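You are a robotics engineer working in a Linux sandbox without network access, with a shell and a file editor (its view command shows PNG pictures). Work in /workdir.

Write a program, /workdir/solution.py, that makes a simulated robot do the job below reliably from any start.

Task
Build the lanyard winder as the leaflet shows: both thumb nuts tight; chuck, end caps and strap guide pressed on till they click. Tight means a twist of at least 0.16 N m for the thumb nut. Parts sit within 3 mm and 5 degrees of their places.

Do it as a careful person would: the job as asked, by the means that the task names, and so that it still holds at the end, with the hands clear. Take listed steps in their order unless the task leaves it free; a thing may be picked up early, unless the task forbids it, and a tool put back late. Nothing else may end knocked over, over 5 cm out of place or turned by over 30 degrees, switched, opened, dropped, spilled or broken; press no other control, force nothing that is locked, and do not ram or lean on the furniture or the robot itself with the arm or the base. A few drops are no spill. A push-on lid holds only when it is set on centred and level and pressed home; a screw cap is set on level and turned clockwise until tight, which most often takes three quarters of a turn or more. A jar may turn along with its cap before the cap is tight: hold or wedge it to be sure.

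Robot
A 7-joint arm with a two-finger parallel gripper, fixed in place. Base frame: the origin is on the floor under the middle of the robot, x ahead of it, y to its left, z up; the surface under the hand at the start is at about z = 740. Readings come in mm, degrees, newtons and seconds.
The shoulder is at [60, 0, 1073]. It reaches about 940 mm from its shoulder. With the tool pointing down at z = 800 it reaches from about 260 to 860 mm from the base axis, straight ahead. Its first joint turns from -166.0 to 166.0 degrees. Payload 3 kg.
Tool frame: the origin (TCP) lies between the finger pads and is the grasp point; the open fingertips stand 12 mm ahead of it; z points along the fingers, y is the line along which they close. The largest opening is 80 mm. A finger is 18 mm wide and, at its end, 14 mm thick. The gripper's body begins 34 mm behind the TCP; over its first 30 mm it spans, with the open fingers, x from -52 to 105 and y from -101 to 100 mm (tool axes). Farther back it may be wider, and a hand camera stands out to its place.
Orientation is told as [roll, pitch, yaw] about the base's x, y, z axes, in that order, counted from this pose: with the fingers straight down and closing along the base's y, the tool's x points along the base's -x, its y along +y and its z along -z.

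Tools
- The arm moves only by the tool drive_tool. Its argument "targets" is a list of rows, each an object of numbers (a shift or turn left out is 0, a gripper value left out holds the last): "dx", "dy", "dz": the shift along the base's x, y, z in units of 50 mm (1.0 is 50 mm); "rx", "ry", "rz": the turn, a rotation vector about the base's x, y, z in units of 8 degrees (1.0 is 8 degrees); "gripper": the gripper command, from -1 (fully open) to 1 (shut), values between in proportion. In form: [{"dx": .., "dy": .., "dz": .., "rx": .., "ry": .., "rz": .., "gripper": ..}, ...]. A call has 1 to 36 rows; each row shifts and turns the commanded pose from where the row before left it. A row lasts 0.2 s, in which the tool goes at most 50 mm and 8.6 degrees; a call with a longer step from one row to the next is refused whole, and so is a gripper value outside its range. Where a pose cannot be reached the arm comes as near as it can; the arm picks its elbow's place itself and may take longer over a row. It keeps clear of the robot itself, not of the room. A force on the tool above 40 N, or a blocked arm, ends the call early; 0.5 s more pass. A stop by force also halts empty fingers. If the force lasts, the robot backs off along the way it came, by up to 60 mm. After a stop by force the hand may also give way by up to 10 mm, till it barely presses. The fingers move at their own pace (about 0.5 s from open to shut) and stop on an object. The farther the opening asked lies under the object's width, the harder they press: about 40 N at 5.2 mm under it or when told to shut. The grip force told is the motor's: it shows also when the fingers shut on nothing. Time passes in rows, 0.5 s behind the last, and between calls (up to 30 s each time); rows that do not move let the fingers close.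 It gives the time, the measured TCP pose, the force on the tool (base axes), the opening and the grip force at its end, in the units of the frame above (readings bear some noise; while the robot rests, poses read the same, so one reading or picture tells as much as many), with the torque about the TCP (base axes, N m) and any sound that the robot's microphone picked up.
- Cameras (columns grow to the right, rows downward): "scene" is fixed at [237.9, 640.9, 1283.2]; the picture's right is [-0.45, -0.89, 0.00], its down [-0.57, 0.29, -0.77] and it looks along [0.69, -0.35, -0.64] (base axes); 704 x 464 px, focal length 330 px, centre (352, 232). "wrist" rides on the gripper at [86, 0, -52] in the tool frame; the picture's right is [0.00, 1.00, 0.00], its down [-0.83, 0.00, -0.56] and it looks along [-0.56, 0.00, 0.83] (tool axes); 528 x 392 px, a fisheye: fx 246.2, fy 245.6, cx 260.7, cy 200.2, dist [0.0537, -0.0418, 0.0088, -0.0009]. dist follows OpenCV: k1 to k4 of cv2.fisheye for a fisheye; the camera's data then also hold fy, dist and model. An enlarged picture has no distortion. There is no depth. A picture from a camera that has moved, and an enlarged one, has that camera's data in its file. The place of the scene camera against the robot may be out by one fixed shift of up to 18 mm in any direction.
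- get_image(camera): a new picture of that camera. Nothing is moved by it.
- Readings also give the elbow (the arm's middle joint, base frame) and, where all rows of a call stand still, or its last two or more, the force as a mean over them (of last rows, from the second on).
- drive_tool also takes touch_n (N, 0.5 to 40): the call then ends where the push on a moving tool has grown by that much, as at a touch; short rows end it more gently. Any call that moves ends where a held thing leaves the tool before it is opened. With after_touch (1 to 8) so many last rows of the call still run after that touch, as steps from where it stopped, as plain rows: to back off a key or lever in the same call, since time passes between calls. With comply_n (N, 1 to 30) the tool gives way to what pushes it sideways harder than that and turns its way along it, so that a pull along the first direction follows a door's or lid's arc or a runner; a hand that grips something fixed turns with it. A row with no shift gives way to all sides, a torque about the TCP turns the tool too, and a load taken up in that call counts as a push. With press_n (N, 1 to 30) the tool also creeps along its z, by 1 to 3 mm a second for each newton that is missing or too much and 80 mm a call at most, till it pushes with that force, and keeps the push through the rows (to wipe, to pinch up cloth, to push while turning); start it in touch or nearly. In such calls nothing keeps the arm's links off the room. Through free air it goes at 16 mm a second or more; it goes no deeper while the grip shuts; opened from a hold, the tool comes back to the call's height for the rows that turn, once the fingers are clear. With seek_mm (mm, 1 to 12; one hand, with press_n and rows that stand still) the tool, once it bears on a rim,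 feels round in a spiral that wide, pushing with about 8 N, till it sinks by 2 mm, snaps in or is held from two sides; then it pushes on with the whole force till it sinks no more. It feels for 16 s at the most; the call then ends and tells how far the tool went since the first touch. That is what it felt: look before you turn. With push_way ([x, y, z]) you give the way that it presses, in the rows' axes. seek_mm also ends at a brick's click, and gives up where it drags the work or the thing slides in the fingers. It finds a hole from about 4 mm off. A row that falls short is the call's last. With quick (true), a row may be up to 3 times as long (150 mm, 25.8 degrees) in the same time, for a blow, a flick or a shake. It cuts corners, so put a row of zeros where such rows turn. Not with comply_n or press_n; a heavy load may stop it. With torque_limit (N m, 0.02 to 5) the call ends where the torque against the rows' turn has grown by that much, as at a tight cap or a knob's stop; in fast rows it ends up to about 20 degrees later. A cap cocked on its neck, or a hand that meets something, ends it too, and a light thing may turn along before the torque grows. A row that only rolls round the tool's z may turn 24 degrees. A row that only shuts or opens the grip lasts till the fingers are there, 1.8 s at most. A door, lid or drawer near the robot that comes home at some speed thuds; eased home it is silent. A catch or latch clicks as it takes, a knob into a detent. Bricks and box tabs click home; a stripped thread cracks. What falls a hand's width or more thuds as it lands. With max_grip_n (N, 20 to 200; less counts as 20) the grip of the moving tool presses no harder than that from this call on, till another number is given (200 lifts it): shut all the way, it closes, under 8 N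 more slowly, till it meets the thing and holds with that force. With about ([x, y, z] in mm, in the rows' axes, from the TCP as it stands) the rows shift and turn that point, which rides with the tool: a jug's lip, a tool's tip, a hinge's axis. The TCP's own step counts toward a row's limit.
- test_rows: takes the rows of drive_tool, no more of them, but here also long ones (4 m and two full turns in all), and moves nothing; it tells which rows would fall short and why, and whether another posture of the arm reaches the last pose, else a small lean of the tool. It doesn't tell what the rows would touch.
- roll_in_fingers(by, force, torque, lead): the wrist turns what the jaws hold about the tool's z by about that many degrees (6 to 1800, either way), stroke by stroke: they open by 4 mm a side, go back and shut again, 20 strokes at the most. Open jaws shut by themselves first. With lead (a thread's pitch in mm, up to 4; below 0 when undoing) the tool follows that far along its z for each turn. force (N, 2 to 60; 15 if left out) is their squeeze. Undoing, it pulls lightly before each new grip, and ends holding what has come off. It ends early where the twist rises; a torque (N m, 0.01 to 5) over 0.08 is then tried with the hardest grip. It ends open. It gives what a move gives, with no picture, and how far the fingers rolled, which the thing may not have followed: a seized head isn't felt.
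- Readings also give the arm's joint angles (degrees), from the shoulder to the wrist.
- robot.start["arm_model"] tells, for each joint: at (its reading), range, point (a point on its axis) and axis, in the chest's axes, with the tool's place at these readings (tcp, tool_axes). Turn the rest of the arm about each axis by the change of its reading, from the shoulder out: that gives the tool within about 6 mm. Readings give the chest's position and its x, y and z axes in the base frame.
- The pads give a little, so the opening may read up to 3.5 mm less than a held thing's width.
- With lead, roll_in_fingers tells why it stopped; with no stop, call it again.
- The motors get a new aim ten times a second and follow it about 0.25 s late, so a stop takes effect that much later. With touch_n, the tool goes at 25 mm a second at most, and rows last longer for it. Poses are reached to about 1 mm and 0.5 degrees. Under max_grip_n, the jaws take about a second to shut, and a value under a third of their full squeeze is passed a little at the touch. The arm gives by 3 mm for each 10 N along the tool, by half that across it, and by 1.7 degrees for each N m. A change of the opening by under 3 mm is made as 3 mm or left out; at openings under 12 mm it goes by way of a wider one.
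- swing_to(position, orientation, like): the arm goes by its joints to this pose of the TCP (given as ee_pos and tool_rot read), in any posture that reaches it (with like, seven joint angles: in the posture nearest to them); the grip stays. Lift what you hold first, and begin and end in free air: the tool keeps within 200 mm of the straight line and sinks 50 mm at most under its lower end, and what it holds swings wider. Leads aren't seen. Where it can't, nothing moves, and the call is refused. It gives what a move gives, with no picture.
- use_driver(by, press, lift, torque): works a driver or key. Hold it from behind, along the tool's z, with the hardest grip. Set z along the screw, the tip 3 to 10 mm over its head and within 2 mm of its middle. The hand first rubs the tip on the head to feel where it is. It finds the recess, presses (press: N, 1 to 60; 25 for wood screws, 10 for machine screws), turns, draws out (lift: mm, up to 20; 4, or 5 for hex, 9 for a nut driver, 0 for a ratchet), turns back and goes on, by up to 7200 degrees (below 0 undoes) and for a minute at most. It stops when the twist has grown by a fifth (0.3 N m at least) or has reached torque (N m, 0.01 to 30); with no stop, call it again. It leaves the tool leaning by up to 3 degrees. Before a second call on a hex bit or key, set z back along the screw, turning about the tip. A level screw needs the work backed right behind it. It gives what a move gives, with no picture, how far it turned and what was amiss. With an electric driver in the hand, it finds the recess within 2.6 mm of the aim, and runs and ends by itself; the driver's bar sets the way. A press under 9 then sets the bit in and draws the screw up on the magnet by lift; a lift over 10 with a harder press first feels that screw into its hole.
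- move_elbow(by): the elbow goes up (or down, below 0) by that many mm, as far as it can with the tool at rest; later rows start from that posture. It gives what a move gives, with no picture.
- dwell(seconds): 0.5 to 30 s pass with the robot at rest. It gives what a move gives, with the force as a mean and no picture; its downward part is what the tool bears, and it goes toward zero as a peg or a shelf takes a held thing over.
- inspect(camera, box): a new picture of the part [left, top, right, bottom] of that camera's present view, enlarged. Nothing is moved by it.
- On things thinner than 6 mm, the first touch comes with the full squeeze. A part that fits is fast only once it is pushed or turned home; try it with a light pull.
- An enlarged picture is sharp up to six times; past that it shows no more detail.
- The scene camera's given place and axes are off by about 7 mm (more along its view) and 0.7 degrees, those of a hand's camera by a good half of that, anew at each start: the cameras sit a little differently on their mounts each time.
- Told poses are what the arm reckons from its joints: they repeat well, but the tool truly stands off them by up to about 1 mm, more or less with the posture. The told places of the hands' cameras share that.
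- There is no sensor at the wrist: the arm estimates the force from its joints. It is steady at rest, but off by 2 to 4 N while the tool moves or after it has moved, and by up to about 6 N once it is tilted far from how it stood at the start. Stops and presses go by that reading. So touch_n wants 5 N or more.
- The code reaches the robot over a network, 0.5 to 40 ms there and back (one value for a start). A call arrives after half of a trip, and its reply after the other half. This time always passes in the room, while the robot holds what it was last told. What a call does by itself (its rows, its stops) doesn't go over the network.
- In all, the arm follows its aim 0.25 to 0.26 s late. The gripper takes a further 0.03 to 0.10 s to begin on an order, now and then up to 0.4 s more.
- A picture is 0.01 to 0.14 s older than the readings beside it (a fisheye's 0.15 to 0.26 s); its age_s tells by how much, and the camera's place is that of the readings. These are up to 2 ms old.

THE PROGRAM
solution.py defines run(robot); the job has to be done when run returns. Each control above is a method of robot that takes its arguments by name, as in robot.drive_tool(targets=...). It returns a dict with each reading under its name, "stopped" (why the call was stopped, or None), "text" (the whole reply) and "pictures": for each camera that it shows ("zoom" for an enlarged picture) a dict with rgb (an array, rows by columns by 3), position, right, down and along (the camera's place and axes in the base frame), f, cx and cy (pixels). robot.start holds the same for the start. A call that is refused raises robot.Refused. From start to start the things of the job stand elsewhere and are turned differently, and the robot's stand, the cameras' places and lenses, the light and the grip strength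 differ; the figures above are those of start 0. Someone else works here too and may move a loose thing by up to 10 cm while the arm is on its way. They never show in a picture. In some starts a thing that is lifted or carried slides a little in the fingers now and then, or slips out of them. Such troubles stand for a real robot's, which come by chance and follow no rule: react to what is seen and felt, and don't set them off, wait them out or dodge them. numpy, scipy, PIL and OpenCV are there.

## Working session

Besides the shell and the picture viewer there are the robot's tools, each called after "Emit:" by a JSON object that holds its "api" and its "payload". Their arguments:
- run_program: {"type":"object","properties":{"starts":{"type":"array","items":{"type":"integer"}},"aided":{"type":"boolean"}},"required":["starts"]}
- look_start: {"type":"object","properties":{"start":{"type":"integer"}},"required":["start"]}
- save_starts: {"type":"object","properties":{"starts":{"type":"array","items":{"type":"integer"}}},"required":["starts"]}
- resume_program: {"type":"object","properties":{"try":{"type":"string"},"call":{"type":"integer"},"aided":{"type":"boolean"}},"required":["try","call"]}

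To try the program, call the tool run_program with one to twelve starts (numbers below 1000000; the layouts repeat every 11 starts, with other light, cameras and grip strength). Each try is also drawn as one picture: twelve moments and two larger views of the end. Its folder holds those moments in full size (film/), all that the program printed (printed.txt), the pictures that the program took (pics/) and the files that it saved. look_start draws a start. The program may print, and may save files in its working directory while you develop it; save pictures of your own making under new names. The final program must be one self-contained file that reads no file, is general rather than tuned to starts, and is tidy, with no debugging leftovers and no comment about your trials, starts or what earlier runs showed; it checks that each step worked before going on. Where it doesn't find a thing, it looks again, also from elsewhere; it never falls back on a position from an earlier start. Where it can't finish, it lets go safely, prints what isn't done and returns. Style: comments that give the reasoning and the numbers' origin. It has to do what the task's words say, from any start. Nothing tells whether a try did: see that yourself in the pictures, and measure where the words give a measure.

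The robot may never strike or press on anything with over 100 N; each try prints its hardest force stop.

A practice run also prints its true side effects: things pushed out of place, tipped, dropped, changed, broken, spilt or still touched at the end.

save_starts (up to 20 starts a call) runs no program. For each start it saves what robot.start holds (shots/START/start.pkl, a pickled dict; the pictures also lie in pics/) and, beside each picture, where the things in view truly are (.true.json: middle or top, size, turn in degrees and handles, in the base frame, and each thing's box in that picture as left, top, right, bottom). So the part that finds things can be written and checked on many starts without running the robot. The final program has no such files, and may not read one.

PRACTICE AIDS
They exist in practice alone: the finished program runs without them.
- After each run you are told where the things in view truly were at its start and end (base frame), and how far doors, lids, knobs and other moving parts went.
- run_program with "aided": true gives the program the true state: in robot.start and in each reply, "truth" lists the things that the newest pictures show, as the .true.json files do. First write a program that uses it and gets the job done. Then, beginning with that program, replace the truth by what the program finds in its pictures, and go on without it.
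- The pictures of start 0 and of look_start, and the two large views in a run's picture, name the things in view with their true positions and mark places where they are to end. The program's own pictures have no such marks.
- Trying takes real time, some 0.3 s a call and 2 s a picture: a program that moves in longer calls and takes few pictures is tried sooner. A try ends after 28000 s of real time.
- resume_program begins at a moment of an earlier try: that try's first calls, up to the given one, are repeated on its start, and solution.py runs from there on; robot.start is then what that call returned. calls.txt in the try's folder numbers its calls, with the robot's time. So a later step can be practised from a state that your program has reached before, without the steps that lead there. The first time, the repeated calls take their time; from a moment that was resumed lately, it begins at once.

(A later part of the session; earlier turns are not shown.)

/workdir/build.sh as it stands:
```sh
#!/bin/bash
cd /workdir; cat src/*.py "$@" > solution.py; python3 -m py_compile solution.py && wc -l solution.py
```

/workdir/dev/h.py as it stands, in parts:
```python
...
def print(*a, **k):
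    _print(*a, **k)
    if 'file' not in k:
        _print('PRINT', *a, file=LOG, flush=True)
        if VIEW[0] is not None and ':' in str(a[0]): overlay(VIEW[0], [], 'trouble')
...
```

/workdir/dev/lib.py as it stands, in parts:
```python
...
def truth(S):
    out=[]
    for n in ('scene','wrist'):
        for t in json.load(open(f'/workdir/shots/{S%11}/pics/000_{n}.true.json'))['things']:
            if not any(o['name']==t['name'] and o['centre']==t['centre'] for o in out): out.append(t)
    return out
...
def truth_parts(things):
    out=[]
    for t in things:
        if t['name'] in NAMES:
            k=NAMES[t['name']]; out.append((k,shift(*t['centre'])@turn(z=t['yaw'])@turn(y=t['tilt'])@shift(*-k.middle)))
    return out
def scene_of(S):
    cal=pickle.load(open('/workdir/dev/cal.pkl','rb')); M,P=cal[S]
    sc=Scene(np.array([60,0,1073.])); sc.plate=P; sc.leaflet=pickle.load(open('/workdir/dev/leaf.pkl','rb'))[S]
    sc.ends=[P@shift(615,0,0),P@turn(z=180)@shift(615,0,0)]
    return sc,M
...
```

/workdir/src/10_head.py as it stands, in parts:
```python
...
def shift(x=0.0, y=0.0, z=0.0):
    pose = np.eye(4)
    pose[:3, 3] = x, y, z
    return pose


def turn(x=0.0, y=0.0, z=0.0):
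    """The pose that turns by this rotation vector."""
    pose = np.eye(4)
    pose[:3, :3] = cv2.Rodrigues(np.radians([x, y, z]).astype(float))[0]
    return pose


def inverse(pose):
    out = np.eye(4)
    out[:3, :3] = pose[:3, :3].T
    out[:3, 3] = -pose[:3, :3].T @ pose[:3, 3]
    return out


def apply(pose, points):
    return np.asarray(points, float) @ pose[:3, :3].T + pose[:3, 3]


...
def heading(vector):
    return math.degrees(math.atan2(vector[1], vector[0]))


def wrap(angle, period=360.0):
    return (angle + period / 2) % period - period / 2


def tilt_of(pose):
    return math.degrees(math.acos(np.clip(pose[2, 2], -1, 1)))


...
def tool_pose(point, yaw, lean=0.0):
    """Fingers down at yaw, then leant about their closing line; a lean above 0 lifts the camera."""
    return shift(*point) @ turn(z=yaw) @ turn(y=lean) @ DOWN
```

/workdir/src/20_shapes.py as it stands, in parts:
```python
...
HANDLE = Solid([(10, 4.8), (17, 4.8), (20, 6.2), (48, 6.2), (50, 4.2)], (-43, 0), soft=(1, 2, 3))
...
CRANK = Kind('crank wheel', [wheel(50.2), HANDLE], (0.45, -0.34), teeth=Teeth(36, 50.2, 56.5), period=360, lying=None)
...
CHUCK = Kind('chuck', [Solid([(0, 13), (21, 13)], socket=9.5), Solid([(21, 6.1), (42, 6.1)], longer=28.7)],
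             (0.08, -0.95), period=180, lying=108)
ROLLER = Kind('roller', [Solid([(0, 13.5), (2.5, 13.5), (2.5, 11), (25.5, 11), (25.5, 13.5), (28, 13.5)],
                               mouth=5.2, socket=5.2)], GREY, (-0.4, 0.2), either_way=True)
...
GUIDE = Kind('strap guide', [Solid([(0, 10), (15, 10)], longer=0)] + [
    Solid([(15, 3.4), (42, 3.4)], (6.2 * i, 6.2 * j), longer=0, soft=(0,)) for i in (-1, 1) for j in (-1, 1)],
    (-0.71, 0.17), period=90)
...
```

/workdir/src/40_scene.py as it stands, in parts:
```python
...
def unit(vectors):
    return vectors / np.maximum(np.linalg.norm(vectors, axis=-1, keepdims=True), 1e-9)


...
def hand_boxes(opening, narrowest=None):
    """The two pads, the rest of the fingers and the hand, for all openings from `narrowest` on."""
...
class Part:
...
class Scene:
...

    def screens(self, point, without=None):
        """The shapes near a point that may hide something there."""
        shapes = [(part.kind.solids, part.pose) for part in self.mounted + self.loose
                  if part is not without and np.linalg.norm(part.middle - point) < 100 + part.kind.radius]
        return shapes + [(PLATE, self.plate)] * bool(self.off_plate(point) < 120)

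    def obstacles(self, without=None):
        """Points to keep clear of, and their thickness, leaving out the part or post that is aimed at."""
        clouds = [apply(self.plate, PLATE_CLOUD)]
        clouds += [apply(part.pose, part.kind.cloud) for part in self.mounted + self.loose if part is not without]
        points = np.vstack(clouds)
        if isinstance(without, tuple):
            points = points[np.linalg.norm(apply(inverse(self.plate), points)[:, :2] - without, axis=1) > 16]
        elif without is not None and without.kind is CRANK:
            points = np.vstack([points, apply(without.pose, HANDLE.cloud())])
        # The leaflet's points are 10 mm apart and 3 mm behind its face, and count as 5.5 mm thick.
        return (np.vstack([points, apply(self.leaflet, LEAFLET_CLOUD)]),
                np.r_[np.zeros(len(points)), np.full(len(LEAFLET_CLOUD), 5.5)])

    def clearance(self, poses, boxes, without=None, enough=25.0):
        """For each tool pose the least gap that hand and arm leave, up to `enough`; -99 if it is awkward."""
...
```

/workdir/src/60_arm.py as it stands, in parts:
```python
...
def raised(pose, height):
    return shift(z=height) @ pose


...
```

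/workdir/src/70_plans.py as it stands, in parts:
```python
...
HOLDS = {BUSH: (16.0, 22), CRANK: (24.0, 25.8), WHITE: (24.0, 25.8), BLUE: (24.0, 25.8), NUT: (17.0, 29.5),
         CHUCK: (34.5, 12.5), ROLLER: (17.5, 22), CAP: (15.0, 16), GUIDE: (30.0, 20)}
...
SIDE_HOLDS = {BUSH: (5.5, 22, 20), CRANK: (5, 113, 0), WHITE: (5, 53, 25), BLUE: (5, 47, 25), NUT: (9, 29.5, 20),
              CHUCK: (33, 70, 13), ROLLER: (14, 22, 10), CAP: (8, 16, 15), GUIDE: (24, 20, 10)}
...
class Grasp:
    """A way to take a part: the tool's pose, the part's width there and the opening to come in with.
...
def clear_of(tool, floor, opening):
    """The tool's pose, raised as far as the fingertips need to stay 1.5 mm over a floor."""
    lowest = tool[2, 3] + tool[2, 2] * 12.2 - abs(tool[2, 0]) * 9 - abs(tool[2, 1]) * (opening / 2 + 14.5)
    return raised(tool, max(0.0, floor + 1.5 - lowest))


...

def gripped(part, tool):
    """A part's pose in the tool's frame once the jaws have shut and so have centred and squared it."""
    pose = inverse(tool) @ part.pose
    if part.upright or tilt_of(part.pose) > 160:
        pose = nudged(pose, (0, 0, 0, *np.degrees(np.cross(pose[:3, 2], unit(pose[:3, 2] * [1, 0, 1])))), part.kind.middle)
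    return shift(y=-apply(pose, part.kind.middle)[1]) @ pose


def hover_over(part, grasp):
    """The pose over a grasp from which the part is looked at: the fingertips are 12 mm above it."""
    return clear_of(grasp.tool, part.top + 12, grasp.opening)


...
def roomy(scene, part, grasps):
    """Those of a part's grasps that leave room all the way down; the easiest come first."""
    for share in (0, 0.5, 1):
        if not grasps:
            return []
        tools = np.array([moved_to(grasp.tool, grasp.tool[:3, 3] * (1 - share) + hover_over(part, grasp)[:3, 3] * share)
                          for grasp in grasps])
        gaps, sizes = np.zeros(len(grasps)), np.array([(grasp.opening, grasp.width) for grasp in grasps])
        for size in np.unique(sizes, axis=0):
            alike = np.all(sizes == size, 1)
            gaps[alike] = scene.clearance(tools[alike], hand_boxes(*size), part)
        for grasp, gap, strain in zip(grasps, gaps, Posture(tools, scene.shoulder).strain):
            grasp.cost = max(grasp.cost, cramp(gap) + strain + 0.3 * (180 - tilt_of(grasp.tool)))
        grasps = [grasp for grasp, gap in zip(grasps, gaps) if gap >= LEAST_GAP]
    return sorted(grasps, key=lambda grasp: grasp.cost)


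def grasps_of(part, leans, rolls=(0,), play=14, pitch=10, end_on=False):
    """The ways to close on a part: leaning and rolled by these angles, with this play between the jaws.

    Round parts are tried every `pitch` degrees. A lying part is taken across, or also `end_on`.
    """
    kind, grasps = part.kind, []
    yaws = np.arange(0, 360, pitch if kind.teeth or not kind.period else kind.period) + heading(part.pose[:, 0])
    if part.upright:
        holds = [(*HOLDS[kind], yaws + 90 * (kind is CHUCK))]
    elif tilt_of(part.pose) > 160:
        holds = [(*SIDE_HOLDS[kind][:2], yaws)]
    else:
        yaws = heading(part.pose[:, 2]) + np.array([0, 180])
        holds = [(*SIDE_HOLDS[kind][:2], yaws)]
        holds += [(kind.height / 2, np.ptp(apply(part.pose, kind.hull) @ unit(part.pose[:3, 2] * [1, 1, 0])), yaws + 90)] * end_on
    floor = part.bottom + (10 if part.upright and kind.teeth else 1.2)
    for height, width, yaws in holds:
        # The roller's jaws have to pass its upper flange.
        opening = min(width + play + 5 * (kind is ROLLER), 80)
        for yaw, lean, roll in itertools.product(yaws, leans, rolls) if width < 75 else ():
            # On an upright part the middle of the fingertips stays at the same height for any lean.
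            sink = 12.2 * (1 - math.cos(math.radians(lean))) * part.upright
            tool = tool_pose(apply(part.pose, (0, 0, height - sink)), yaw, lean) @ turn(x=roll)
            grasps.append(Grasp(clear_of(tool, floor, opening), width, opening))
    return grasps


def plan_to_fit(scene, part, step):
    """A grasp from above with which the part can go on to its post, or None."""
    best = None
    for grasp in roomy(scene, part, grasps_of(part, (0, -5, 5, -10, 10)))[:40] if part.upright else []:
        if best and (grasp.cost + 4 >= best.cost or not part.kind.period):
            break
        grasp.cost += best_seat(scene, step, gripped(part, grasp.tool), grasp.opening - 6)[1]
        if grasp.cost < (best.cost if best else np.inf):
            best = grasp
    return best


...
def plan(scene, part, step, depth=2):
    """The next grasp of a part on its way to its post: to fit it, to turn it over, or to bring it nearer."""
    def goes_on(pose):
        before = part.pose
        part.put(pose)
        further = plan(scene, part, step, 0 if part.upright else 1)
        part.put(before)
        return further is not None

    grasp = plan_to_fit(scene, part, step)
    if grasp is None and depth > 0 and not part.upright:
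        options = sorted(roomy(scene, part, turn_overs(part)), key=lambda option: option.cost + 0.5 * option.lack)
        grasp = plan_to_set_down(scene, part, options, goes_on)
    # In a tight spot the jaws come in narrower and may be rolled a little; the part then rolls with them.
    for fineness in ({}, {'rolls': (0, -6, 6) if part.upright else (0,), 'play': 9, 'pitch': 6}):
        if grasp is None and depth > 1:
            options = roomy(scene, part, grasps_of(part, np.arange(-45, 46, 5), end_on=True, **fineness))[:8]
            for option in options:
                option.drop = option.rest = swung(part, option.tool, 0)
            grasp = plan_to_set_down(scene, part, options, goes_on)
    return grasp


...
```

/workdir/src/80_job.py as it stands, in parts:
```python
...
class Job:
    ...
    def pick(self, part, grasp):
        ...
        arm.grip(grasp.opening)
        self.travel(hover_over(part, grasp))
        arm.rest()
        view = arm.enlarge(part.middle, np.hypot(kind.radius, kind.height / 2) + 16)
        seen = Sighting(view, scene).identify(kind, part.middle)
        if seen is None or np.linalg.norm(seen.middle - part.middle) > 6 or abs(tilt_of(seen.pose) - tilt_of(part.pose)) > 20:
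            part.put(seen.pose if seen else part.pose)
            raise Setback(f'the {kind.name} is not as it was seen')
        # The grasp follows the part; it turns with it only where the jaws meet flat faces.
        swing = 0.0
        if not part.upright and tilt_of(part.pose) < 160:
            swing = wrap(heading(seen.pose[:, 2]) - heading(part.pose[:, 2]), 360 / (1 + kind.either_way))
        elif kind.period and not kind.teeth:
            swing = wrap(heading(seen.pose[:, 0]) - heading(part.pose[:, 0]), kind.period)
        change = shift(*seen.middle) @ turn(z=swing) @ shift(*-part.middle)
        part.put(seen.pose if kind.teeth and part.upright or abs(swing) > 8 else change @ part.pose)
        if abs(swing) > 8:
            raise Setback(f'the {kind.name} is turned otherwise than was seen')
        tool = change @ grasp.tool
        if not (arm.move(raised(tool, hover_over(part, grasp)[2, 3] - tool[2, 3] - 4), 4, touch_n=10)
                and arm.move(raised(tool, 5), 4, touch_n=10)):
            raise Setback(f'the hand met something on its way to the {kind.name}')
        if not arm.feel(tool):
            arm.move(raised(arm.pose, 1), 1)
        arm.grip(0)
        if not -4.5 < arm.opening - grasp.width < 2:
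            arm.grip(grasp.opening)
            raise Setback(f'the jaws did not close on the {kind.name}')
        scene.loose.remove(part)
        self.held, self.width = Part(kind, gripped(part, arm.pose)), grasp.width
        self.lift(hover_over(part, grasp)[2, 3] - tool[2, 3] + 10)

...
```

View /workdir/runs/017_start11/film.png

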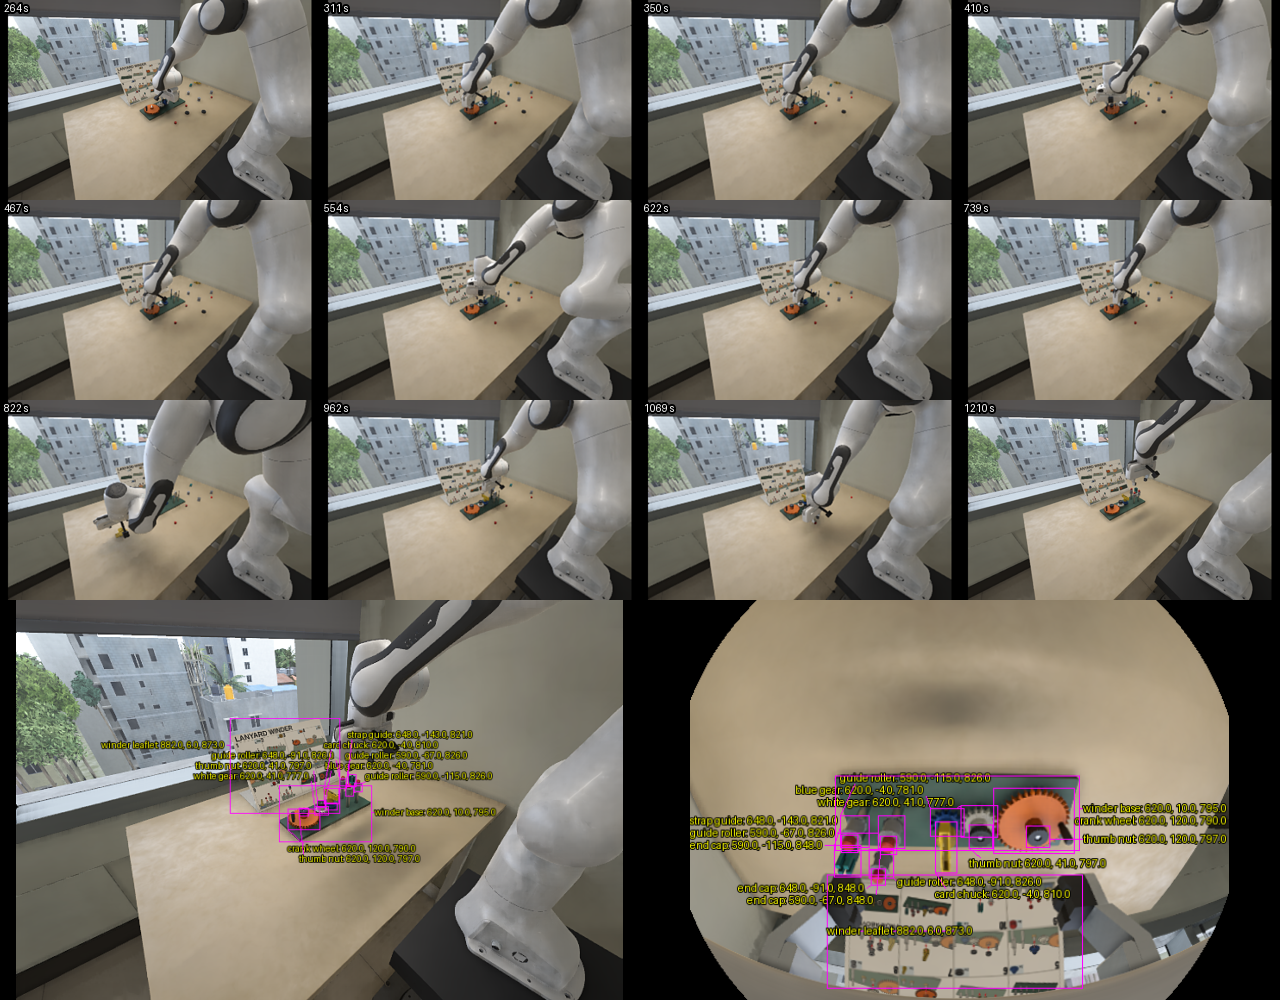

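```bash
cd /workdir; cat runs/017_start11/printed.txt; W=180 ./lg 017 | grep -v '^  #' ; W=250 ./lg 017 | grep 'heard\|STOP' | cut -c1-60,100-250 | head -40
```

```text
roller on roller post 3: the roller is not as it was seen
===== thumb nut on gear post 1 real 0 cpu 0
take_in [('thumb nut', [452.0, -63.0, 747.0], 0, (1.31)), ('end cap', [514.0, -127.0, 746.0], 0, (1.36))]
pick thumb nut [451.9  -62.94 746.78] lean 10 cost 10 
picked [451.7  -63.03 747.39]
see_held 0.8703391122961247 shift [-0.09  0.28 -0.08] turn [-0.   -0.24  0.  ]
plate_in 0.72 [-0.44 -0.58  0.12]
lined up thumb nut on gear post 1 uvz [-109.82   -0.44   50.42] tilt 0.0 yaw 150.0 home z 806.3
plate_in 0.79 [-0.47 -0.38 -0.11]
see_mounted uvz [-109.73   -0.33   58.15] tilt 0.0 yaw 150.0 above 7.96 agree 0.86
plate_in 0.74 [-0.06 -0.48 -0.07]
see_mounted uvz [-109.61   -0.5    50.64] tilt 0.0 yaw 150.0 above 0.41 agree 0.75
===== thumb nut on gear post 2 real 421 cpu 3
take_in [('thumb nut', [386.0, -164.0, 747.0], 0, (1.26))]
pick thumb nut [ 386.44 -164.12  746.78] lean 10 cost 11 
picked [ 385.64 -164.44  747.28]
see_held 0.8334574167121886 shift [-0.1   0.29 -0.11] turn [ 0.   -0.29  0.  ]
plate_in 0.72 [-0.68 -0.61  0.07]
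lined up thumb nut on gear post 2 uvz [-31.18  -0.68  50.37] tilt 0.0 yaw 150.0 home z 806.5
plate_in 0.76 [-0.81  0.02  0.04]
see_mounted uvz [-31.37  -0.56  58.08] tilt 0.0 yaw 150.0 above 7.74 agree 0.87
plate_in 0.82 [-0.11 -0.2  -0.27]
see_mounted uvz [-31.21  -0.63  50.16] tilt 0.0 yaw 150.0 above 0.13 agree 0.76
===== chuck on the blue gear real 844 cpu 7
take_in [('chuck', [710.0, -530.0, 752.0], 108, (1.25)), ('strap guide', [720.0, -437.0, 749.0], 90, (1.23))]
pick chuck [ 710.4  -530.03  751.53] lean 25 cost 24 drop
picked [ 710.61 -530.97  751.36]
see_held 0.7866603989240117 shift [2.42 0.26 5.68] turn [ 0.05 -8.44  0.08]
take_in [('chuck', [572.0, 370.0, 752.0], 108, (1.31))]
pick chuck [572.42 370.24 751.59] lean 27 cost 26 drop
picked [572.49 369.87 751.6 ]
see_held 0.8616631197671445 shift [-0.01  0.28 -0.01] turn [ 0.05 -0.08 -0.06]
take_in [('chuck', [393.0, 375.0, 760.0], 0, (1.21))]
pick chuck [392.51 374.61 760.27] lean 0 cost 21 
picked [392.2 374.3 760.1]
see_held 0.8502595707991851 shift [-0.01  0.35  0.01] turn [-0.07 -0.01  0.16]
plate_in 0.84 [-0.39 -0.55 -0.27]
lined up chuck on the blue gear uvz [14.45 -0.39 48.73] tilt 0.0 yaw 0.1 home z 822.1
plate_in 0.84 [-0.44 -0.25 -0.2 ]
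see_mounted uvz [13.95 -0.44 48.91] tilt 0.0 yaw 0.1 above 0.10 agree 0.86
===== roller on roller post 1 real 980 cpu 17
take_in [('roller', [625.0, -283.0, 753.0], 0, (1.15))]
pick roller [ 624.57 -283.05  753.22] lean 0 cost 7 
picked [ 625.18 -283.51  752.53]
see_held 0.7836229406534305 shift [-0.22  0.26 -0.3 ] turn [0.07 0.22 0.  ]
plate_in 0.79 [-0.62 -0.06  0.31]
lined up roller on roller post 1 uvz [ 77.06 -30.62  72.31] tilt 0.0 yaw 140.1 home z 829.1
plate_in 0.84 [-0.71 -0.17  0.32]
see_mounted uvz [ 77.16 -30.69  71.89] tilt 0.0 yaw 140.3 above -0.42 agree 0.57
===== roller on roller post 2 real 1027 cpu 20
take_in [('roller', [502.0, -270.0, 753.0], 0, (1.12)), ('end cap', [460.0, -393.0, 746.0], 0, (1.32))]
pick roller [ 502.2  -270.1   753.21] lean 0 cost 8 
picked [ 502.13 -270.28  753.21]
see_held 0.7738432586580762 shift [-0.54  0.3  -0.12] turn [-0.1   0.52 -0.  ]
plate_in 0.77 [-0.46  0.07  0.13]
lined up roller on roller post 2 uvz [100.93  27.54  72.13] tilt 0.0 yaw 110.1 home z 828.7
plate_in 0.76 [-0.58 -0.07  0.32]
see_mounted uvz [101.12  27.76  72.27] tilt 0.0 yaw 110.2 above -0.05 agree 0.62
===== roller on roller post 3 real 1070 cpu 23
take_in [('roller', [503.0, -458.0, 753.0], 0, (1.12)), ('end cap', [460.0, -393.0, 746.0], 0, (1.31))]
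pick roller [ 502.93 -457.87  753.24] lean 0 cost 7 
PRINT roller on roller post 3: the roller is not as it was seen
take_in [('roller', [552.0, -502.0, 753.0], 0, (1.23)), ('end cap', [460.0, -393.0, 746.0], 0, (1.3))]
===== roller on roller post 3 real 1081 cpu 25
take_in [('roller', [551.0, -502.0, 753.0], 0, (1.22))]
pick roller [ 551.38 -502.13  753.23] lean 0 cost 7 
picked [ 551.41 -503.51  752.52]
see_held 0.7573533504052511 shift [-0.29  0.19 -0.28] turn [ 0.06  0.33 -0.  ]
plate_in 0.80 [-0.73 -0.55  0.49]
lined up roller on roller post 3 uvz [125.55 -30.73  72.49] tilt 0.0 yaw -139.9 home z 829.2
plate_in 0.76 [-0.38 -0.74  0.58]
see_mounted uvz [125.63 -30.33  72.13] tilt 0.0 yaw -139.8 above -0.45 agree 0.61
===== end cap on roller post 1 real 1122 cpu 28
take_in [('end cap', [513.0, -127.0, 746.0], 0, (1.32))]
pick end cap [ 513.46 -127.07  746.23] lean 10 cost 22 
picked [ 513.14 -127.01  746.63]
see_held 0.7346190272718212 shift [0.02 0.31 0.16] turn [-0.02 -0.05  0.  ]
plate_in 0.58 [ 0.23 -0.52  0.1 ]
lined up end cap on roller post 1 uvz [ 77.52 -29.77 101.1 ] tilt 0.0 yaw 180.0 home z 856.8
plate_in 0.69 [ 0.16 -0.48  0.2 ]
see_mounted uvz [ 77.53 -30.04 101.26] tilt 0.0 yaw 180.0 above 0.05 agree 0.87
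===== end cap on roller post 2 real 1178 cpu 29
take_in [('end cap', [435.0, 70.0, 746.0], 0, (1.35))]
pick end cap [434.66  69.82 746.23] lean 10 cost 9 
picked [434.69  69.78 746.6 ]
see_held 0.7391305477542545 shift [-0.05  0.29  0.1 ] turn [-0.01 -0.08 -0.  ]
plate_in 0.71 [-0.45  0.11 -0.08]
lined up end cap on roller post 2 uvz [100.89  27.55 100.92] tilt 0.0 yaw 90.1 home z 856.3
plate_in 0.72 [-0.23  0.19  0.1 ]
see_mounted uvz [100.81  27.91 101.02] tilt 0.0 yaw 90.1 above -0.08 agree 0.86
===== end cap on roller post 3 real 1225 cpu 30
take_in [('end cap', [460.0, -393.0, 746.0], 0, (1.3))]
pick end cap [ 460.28 -392.73  746.23] lean 0 cost 8 
picked [ 459.92 -393.11  746.54]
see_held 0.6202081865328931 shift [-0.22  0.27 -0.01] turn [ 0.01 -0.24  0.  ]
plate_in 0.82 [-0.76 -0.24  0.5 ]
lined up end cap on roller post 3 uvz [125.24 -30.76 101.5 ] tilt 0.0 yaw 150.1 home z 855.6
plate_in 0.81 [-0.56 -0.46  0.42]
see_mounted uvz [125.41 -30.44 101.56] tilt 0.0 yaw 150.2 above 0.15 agree 0.82
===== strap guide on the square post real 1270 cpu 32
take_in [('strap guide', [720.0, -437.0, 749.0], 90, (1.16))]
pick strap guide [ 719.58 -437.39  749.21] lean 21 cost 12 drop
picked [ 719.56 -437.64  749.21]
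see_held 0.648750267286588 shift [-0.22  0.32 -0.22] turn [-0.01 -0.01  0.13]
take_in [('strap guide', [514.0, -349.0, 760.0], 0, (1.01))]
pick strap guide [ 514.17 -348.75  760.22] lean 10 cost 10 
picked [ 513.73 -348.84  760.5 ]
see_held 0.744704375261926 shift [-0.59  0.26 -0.09] turn [-0.22 -0.49 -0.11]
plate_in 0.50 [ 0.13  0.21 -0.29]
lined up strap guide on the square post uvz [152.69  28.13  59.71] tilt 0.0 yaw 0.0 home z 828.9
plate_in 0.53 [ 0.19  0.45 -0.26]
see_mounted uvz [152.61  28.43  60.05] tilt 0.0 yaw 0.1 above 0.31 agree 0.75
  #234 d {14 touch_n: 7} t293 P620.1 120.1 814.0 R0.0 10.5 55/34 STOP stopped in row 8: the force on the tool changed by as much as was asked; the commanded pose now lies on the row's line, as far along as the t
  #303 roll_in_fingers {by: 110 force: 20 torque: 0.3 lead: 135.2 F0.2 0.0 -1.5 T0.18 0.22 -0.02 w44.6/0 STOP fingers rolled: 2.0 | strokes: 2 | stopped: the twist at the wrist rose to the torque asked for
  #329 d {15 touch_n: 7} t545 P619.6 41.1 814.2 R0.0 10.2 40/34 STOP stopped in row 9: the force on the tool changed by as much as was asked; the commanded pose now lies on the row's line, as far along as the to
  #398 roll_in_fingers {by: 110 force: 20 torque: 0.3 lead: 4.5 F0.4 0.7 -1.0 T0.08 0.16 0.08 w44.6/0 STOP fingers rolled: 2.0 | strokes: 2 | stopped: the twist at the wrist rose to the torque asked for
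  #448 d {7 touch_n: 5} t845 P395.1 374.5 774.5 R-0.6 67.9 34/34 STOP stopped in row 7: the force on the tool changed by as much as was asked; the commanded pose now lies on the row's line, as far along as the t
  #472 d {11 touch_n: 7} t878 P621.1 -4.3 823.6 R0.0 0.1 0.134 STOP stopped in row 11: the force on the tool changed by as much as was asked; the commanded pose now lies on the row's line, as far along as the to
  #473 d {10 touch_n: 14} t880 P621.0 -4.1 823.6 R0.0 -0.1 034 STOP stopped in row 8: the force on the tool changed by as much as was asked; the commanded pose now lies on the row's line, as far along as the too
  #474 d {13 touch_n: 22} t883 P621.1 -4.2 823.5 R0.0 -0.1 0/34 STOP stopped in row 10: the force on the tool changed by as much as was asked; the commanded pose now lies on the row's line, as far along as the t
  #475 d {16 touch_n: 29} t886 P620.7 -4.3 822.5 R0.0 -0.1 01/34 STOP heard: snap | stopped in row 13: the force on the tool changed by as much as was asked; the commanded pose now lies on the row's line, as far
  #567 d {36 touch_n: 7} t1010 P590.1 -115.4 864.7 R-0.1 -0.1.7/35 STOP stopped in row 8: the force on the tool changed by as much as was asked; the commanded pose now lies on the row's line, as far along as the
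  #568 d {3 press_n: 8 seek_mm: 5 push_way: 0 0 -1} t1015 P5-1.1 -0.4 T0.13 -0.07 0.0 w21.7/34 STOP the tool went since the first touch: [-0.2, 0.5, -36.3] | stopped in row 3: it sank and bears again, or is held
  #593 d {12 touch_n: 7} t1046 P590.3 -67.3 864.0 R0.1 -10.0.9/34 STOP stopped in row 8: the force on the tool changed by as much as was asked; the commanded pose now lies on the row's line, as far along as the 
  #594 d {3 press_n: 8 seek_mm: 5 push_way: 0 0 -1} t1050 P50.5 1.7 T0.08 0.11 0.03 w14.9/34 STOP the tool went since the first touch: [-0.4, 0.3, -5.7] | stopped in row 3: it sank and bears again, or is held fr
  #595 d {10 touch_n: 14} t1052 P589.8 -67.1 858.1 R0.1 -9.74.9/34 STOP stopped in row 7: the force on the tool changed by as much as was asked; the commanded pose now lies on the row's line, as far along as the
  #596 d {13 touch_n: 22} t1054 P589.9 -67.2 856.7 R0.0 -9.74.9/34 STOP heard: snap | stopped in row 8: the force on the tool changed by as much as was asked; the commanded pose now lies on the row's line, as fa
  #623 d {12 touch_n: 7} t1087 P647.9 -90.9 857.8 R-0.2 10.214.9/34 STOP stopped in row 11: the force on the tool changed by as much as was asked; the commanded pose now lies on the row's line, as far along as t
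  #624 d {10 touch_n: 14} t1089 P648.4 -91.1 857.9 R-0.2 10.4.9/34 STOP stopped in row 7: the force on the tool changed by as much as was asked; the commanded pose now lies on the row's line, as far along as the
  #625 d {13 touch_n: 22} t1091 P648.0 -91.0 856.7 R0.0 10.214.9/34 STOP heard: snap | stopped in row 9: the force on the tool changed by as much as was asked; the commanded pose now lies on the row's line, as f
  #650 d {12 touch_n: 7} t1123 P589.9 -115.5 856.6 R-0.2 0.0.2/34 STOP stopped in row 12: the force on the tool changed by as much as was asked; the commanded pose now lies on the row's line, as far along as the
  #651 d {10 touch_n: 14} t1125 P590.0 -115.4 856.5 R-0.1 0.2/34 STOP stopped in row 8: the force on the tool changed by as much as was asked; the commanded pose now lies on the row's line, as far along as the t
  #652 d {13 touch_n: 22} t1127 P589.7 -115.4 855.4 R-0.2 0.2/34 STOP heard: snap | stopped in row 10: the force on the tool changed by as much as was asked; the commanded pose now lies on the row's line, as far
  #677 d {7 touch_n: 5} t1162 P516.4 -348.8 766.1 R0.1 58.7 /34 STOP stopped in row 7: the force on the tool changed by as much as was asked; the commanded pose now lies on the row's line, as far along as the to
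  #700 d {13 touch_n: 7} t1196 P648.2 -142.1 830.4 R-0.1 10.9 w20.1/34 STOP stopped in row 13: the force on the tool changed by as much as was asked; the commanded pose now lies on the row's line, as far along a
  #701 d {10 touch_n: 14} t1198 P648.2 -142.1 830.4 R-0.1 1012 w20.1/34 STOP stopped in row 8: the force on the tool changed by as much as was asked; the commanded pose now lies on the row's line, as far along a
  #702 d {13 touch_n: 22} t1201 P648.0 -142.2 829.3 R0.0 10.w20.1/34 STOP heard: snap | stopped in row 10: the force on the tool changed by as much as was asked; the commanded pose now lies on the row's line, as
```

```bash
cd /workdir
cat dev/t7.py; python - <<'E'
exec(open('dev/lib.py').read())
for S in range(11,22):
    sc,M=scene_of(S)
    for k,p in truth_parts(truth(S)):
        if k is CRANK:
            d=p[:3,3]-sc.shoulder; h=apply(p,(-43,0,50))-sc.shoulder
            print(S,S%11,'crank r %.0f'%np.hypot(*d[:2]),'handle r %.0f'%np.hypot(*h[:2]),'uv',apply(inverse(sc.plate),p[:3,3]),'xy',p[:2,3],'bearing %.0f'%heading(d),'handle dir rel %.0f'%wrap(heading(h-d)-heading(d)), 'plate yaw %.0f'%heading(sc.plate[:,0]), sc.plate[:3,3])
E
```

```text
exec(open('dev/lib.py').read())
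for S in map(int,sys.argv[1:]):
    sc,M=scene_of(S); sc.loose=[Part(k,k.resting((*apply(T,k.middle)[:2],sc.table),heading(T[:,0]) if tilt_of(T)<5 else heading(T[:,2]),tilt_of(T))) for k,T in truth_parts(truth(S))]
    if sum(p.kind is CAP for p in sc.loose)<3: sc.loose.append(Part(CAP,CAP.resting((833,-191,sc.table),0)))
    line='%d: '%S; here=tool_pose((420,0,1100),0)
    def go(goal,boxes,tag):
        global here,line
        r=route(sc,here,goal,boxes)
        if r is None: line+='<NOROUTE %s>'%tag
        here=goal
    T0=time.time()
    for step in STEPS:
        ps=[p for p in sc.loose if p.kind is step.kind]
        if not ps: line+='none %s; '%step.name; continue
        part=ps[0]; txt=''
        for n in range(4):
            vp=next(viewpoints(sc,part.middle,300,hand_boxes(80,0)),None)
            if vp is None: line+='<NOVIEW>'
            else: go(vp,hand_boxes(40),'view')
            t=time.time(); g=plan(sc,part,step)
            if g is None: txt+=' FAIL r=%.0f'%np.linalg.norm((part.middle-sc.shoulder)[:2]); break
            go(hover_over(part,g),hand_boxes(g.opening),'hover '+step.name)
            ih=gripped(part,g.tool); hb=np.concatenate([hand_boxes(g.width),boxes_round(part.kind,ih)])
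            sc.loose.remove(part); here=raised(g.tool,45)
            if g.drop is None:
                if g.cost>35: txt+=' cost%.0f'%g.cost
                seat,c=best_seat(sc,step,ih,g.opening-6); go(raised(seat,step.entry-step.foot+10)@inverse(ih),hb,'seat '+step.name); sc.mounted.append(Part(step.kind,seat)); break
            go(raised(g.drop,30)@inverse(ih),hb,'drop '+step.name); sc.loose.append(part)
            txt+=' [r%.0f lean%.0f>%.0f lack%.0f c%.0f %.1fs]'%(np.linalg.norm((part.middle-sc.shoulder)[:2]),180-tilt_of(g.tool),180-tilt_of(g.drop@inverse(ih)),g.lack,g.cost,time.time()-t); part.put(g.rest)
        if 'FAIL' in txt: sc.loose.remove(part); sc.mounted.append(Part(step.kind,sc.plate@shift(*step.post,step.foot)))
        if txt: line+=step.kind.name+txt+'; '
    print(line,'%.0fs'%(time.time()-T0))
11 0 crank r 556 handle r 595 uv [-302.06  -99.93    0.93] xy [520. 312.] bearing 34 handle dir rel -25 plate yaw -90 [619.92   9.94 739.27]
12 1 crank r 846 handle r 882 uv [-273.66  132.77   -0.04] xy [754. 483.] bearing 35 handle dir rel 32 plate yaw -90 [620.72 209.59 740.31]
13 2 crank r 809 handle r 851 uv [-346.55   34.89    0.01] xy [ 857. -140.] bearing -10 handle dir rel -15 plate yaw -135 [ 587.34 -360.45  740.3 ]
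14 3 crank r 891 handle r 858 uv [-320.81  174.59   -0.06] xy [ 902. -291.] bearing -19 handle dir rel -140 plate yaw -135 [ 551.87 -394.98  740.43]
15 4 crank r 870 handle r 854 uv [-358.23  203.88    0.56] xy [824. 417.] bearing 29 handle dir rel 113 plate yaw -90 [619.69  59.01 739.79]
16 5 crank r 878 handle r 907 uv [-324.41  171.73    0.54] xy [792. 485.] bearing 34 handle dir rel -50 plate yaw -90 [620.22 160.62 739.66]
17 6 crank r 795 handle r 818 uv [-405.64  118.87    1.13] xy [738. 415.] bearing 31 handle dir rel 60 plate yaw -90 [618.55   9.53 739.5 ]
18 7 crank r 801 handle r 808 uv [-346.6    16.5     0.51] xy [636. 556.] bearing 44 handle dir rel -81 plate yaw -90 [619.63 209.4  739.8 ]
19 8 crank r 869 handle r 840 uv [-269.82  122.58    0.72] xy [ 900. -221.] bearing -15 handle dir rel 133 plate yaw -135 [ 622.59 -325.28  739.6 ]
20 9 crank r 512 handle r 554 uv [-221.05 -182.43    0.4 ] xy [488. 281.] bearing 33 handle dir rel -12 plate yaw -90 [670.08  59.66 739.9 ]
21 10 crank r 802 handle r 835 uv [-340.27  103.38    0.28] xy [725. 449.] bearing 34 handle dir rel -41 plate yaw -90 [620.84 108.97 740.16]
```

```bash
cd /workdir && for S in 12 14 15 16 19; do python dev/t7.py $S & done; wait; nproc
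```

```text
19: crank wheel FAIL r=869; white gear [r829 lean15>15 lack0 c9 1.3s]; chuck [r756 lean27>68 lack13 c30 0.6s]; strap guide [r567 lean45>35 lack10 c21 0.3s];  18s
14: crank wheel FAIL r=891; chuck [r845 lean20>20 lack0 c12 1.8s] [r564 lean27>68 lack13 c27 0.5s]; strap guide [r735 lean0>0 lack0 c2 0.6s] [r560 lean21>59 lack10 c11 0.3s];  19s
15: crank wheel FAIL r=870; chuck [r505 lean0>0 lack0 c6 1.1s] [r492 lean27>68 lack13 c25 0.5s]; strap guide [r735 lean0>0 lack0 c1 0.6s] [r558 lean45>35 lack10 c20 0.3s];  19s
12: crank wheel [r846 lean20>20 lack0 c12 1.0s]; chuck [r375 lean10>10 lack0 c10 1.0s] [r559 lean30>65 lack13 c33 0.7s]; strap guide [r706 lean21>59 lack10 c10 0.4s];  19s
16: crank wheel [r878 lean45>45 lack0 c31 1.0s]; blue gear [r835 lean15>15 lack0 c9 3.9s]; chuck [r408 lean27>68 lack13 c30 0.6s]; strap guide [r696 lean45>35 lack10 c24 0.2s];  21s
2
```

```bash
cd /workdir && python - <<'E'
p='src/70_plans.py'; s=open(p).read()
a=s.index('def gripped(part, tool):'); b=s.index('def hover_over(')
s=s[:a]+'''def gripped(part, tool):
    """A part's pose in the tool's frame once the jaws have shut and so have squared it."""
    pose = inverse(tool) @ part.pose
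    if part.upright or tilt_of(part.pose) > 160:
        return turn(*np.degrees(np.cross(pose[:3, 2], unit(pose[:3, 2] * [1, 0, 1])))) @ pose
    return pose


'''+s[b:]
a=s.index('def grasps_of('); b=s.index('def plan_to_fit(')
s=s[:a]+'''def grasps_of(part, leans, rolls=(0,), play=14, pitch=10, anyhow=False):
    """The ways to close on a part: leaning and rolled by these angles, with this play between the jaws.

    Round parts are tried every `pitch` degrees. A lying part is taken across and the crank wheel by its hub;
    `anyhow` also allows the one to be taken end on and the other by its handle.
    """
    kind, grasps = part.kind, []
    yaws = np.arange(0, 360, pitch if kind.teeth or not kind.period else kind.period) + heading(part.pose[:, 0])
    height, width = (HOLDS if part.upright else SIDE_HOLDS)[kind][:2]
    if part.upright:
        holds = [((0, 0, height), width, yaws + 90 * (kind is CHUCK))]
        holds += [(HANDLE.at + (0, 0, 41), 12.4, yaws)] * (anyhow and kind is CRANK)
    elif tilt_of(part.pose) > 160:
        holds = [((0, 0, height), width, yaws)]
    else:
        yaws = heading(part.pose[:, 2]) + np.array([0, 180])
        length = np.ptp(apply(part.pose, kind.hull) @ unit(part.pose[:3, 2] * [1, 1, 0]))
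        holds = [((0, 0, height), width, yaws)] + [(kind.middle, length, yaws + 90)] * anyhow
    floor = part.bottom + (10 if part.upright and kind.teeth else 1.2)
    for point, width, yaws in holds:
        # The roller's jaws have to pass its upper flange.
        opening = min(width + play + 5 * (kind is ROLLER), 80)
        for yaw, lean, roll in itertools.product(yaws, leans, rolls) if width < 75 else ():
            # On an upright part the middle of the fingertips stays at the same height for any lean.
            sink = 12.2 * (1 - math.cos(math.radians(lean))) * part.upright
            tool = raised(tool_pose(apply(part.pose, point), yaw, lean), -sink) @ turn(x=roll)
            grasps.append(Grasp(clear_of(tool, floor, opening), width, opening))
    return grasps


'''+s[b:]
s=s.replace("end_on=True, **fineness","anyhow=True, **fineness")
s=s.replace('''        for size in np.unique(sizes, axis=0):
            alike = np.all(sizes == size, 1)
            gaps[alike] = scene.clearance(tools[alike], hand_boxes(*size), part)
''','''        for opening, width in np.unique(sizes, axis=0):
            alike = np.all(sizes == (opening, width), 1)
            # The crank's handle counts as an obstacle, so jaws that are to close on it are checked while open.
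            gaps[alike] = scene.clearance(tools[alike], hand_boxes(opening, None if part.kind is CRANK else width), part)
''')
open(p,'w').write(s)
p='src/80_job.py'; s=open(p).read()
s=s.replace('''        # The grasp follows the part; it turns with it only where the jaws meet flat faces.''','''        # The grasp follows the part; it turns with it only where flat faces or the crank's handle matter.''')
s=s.replace("elif kind.period and not kind.teeth:","elif kind in (CRANK, CHUCK, GUIDE):")
s=s.replace('''        self.held, self.width = Part(kind, gripped(part, arm.pose)), grasp.width
''','''        # The hand stands up to 1 mm off its aim; the jaws draw the part along only in their own direction.
        off = apply(inverse(tool), arm.pose[:3, 3]) * [1, 0, 1]
        self.held, self.width = Part(kind, gripped(part, tool @ shift(*off))), grasp.width
''')
open(p,'w').write(s)
p='src/40_scene.py'; s=open(p).read()
a=s.index('    def screens('); b=s.index('    def obstacles(')
s=s[:a]+s[b:]
open(p,'w').write(s)
E
sed -i "s/txt+=' \[r%.0f lean/txt+=' w%.0f'%g.width+' [r%.0f lean/" dev/t7.py
(python dev/t7.py 14 15 12) & python dev/t7.py 19 16 13; wait
```

```text
14: crank wheel w12 [r891 lean25>25 lack0 c28 0.4s]; chuck w46 [r845 lean20>20 lack0 c12 0.6s] w70 [r564 lean27>68 lack13 c27 0.2s]; strap guide w20 [r735 lean0>0 lack0 c2 0.2s] w20 [r560 lean21>59 lack10 c11 0.1s];  7s
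15: crank wheel w12 [r870 lean20>20 lack0 c26 0.5s]; chuck w70 [r505 lean0>0 lack0 c6 0.4s] w70 [r492 lean27>68 lack13 c25 0.1s]; strap guide w42 [r735 lean0>0 lack0 c1 0.2s] w20 [r558 lean45>35 lack10 c20 0.1s];  7s
12: crank wheel w26 [r846 lean20>20 lack0 c12 0.4s]; chuck w46 [r375 lean10>10 lack0 c10 0.3s] w70 [r559 lean30>65 lack13 c33 0.3s]; strap guide w20 [r706 lean21>59 lack10 c10 0.2s];  7s
19: crank wheel w12 [r869 lean15>15 lack0 c23 0.4s]; white gear w26 [r829 lean15>15 lack0 c9 0.4s]; chuck w70 [r756 lean27>68 lack13 c30 0.2s]; strap guide w20 [r567 lean45>35 lack10 c21 0.1s];  6s
16: crank wheel w26 [r878 lean45>45 lack0 c31 0.4s]; blue gear w26 [r835 lean15>15 lack0 c9 1.3s]; chuck w70 [r408 lean27>68 lack13 c30 0.2s]; strap guide w20 [r696 lean45>35 lack10 c24 0.1s];  8s
13: brass bush w22 [r858 lean25>25 lack0 c15 0.4s]; chuck w70 [r707 lean0>0 lack0 c1 0.5s] w70 [r558 lean27>68 lack13 c20 0.2s]; strap guide w20 [r774 lean21>59 lack10 c12 0.1s];  6s
```

```bash
cd /workdir && ./build.sh dev/h.py && df -h . | tail -1 && du -sh runs/017_start11
```

```text
1849 solution.py
/dev/vda        252G  2.2G   80G   3% /
101M	runs/017_start11
```

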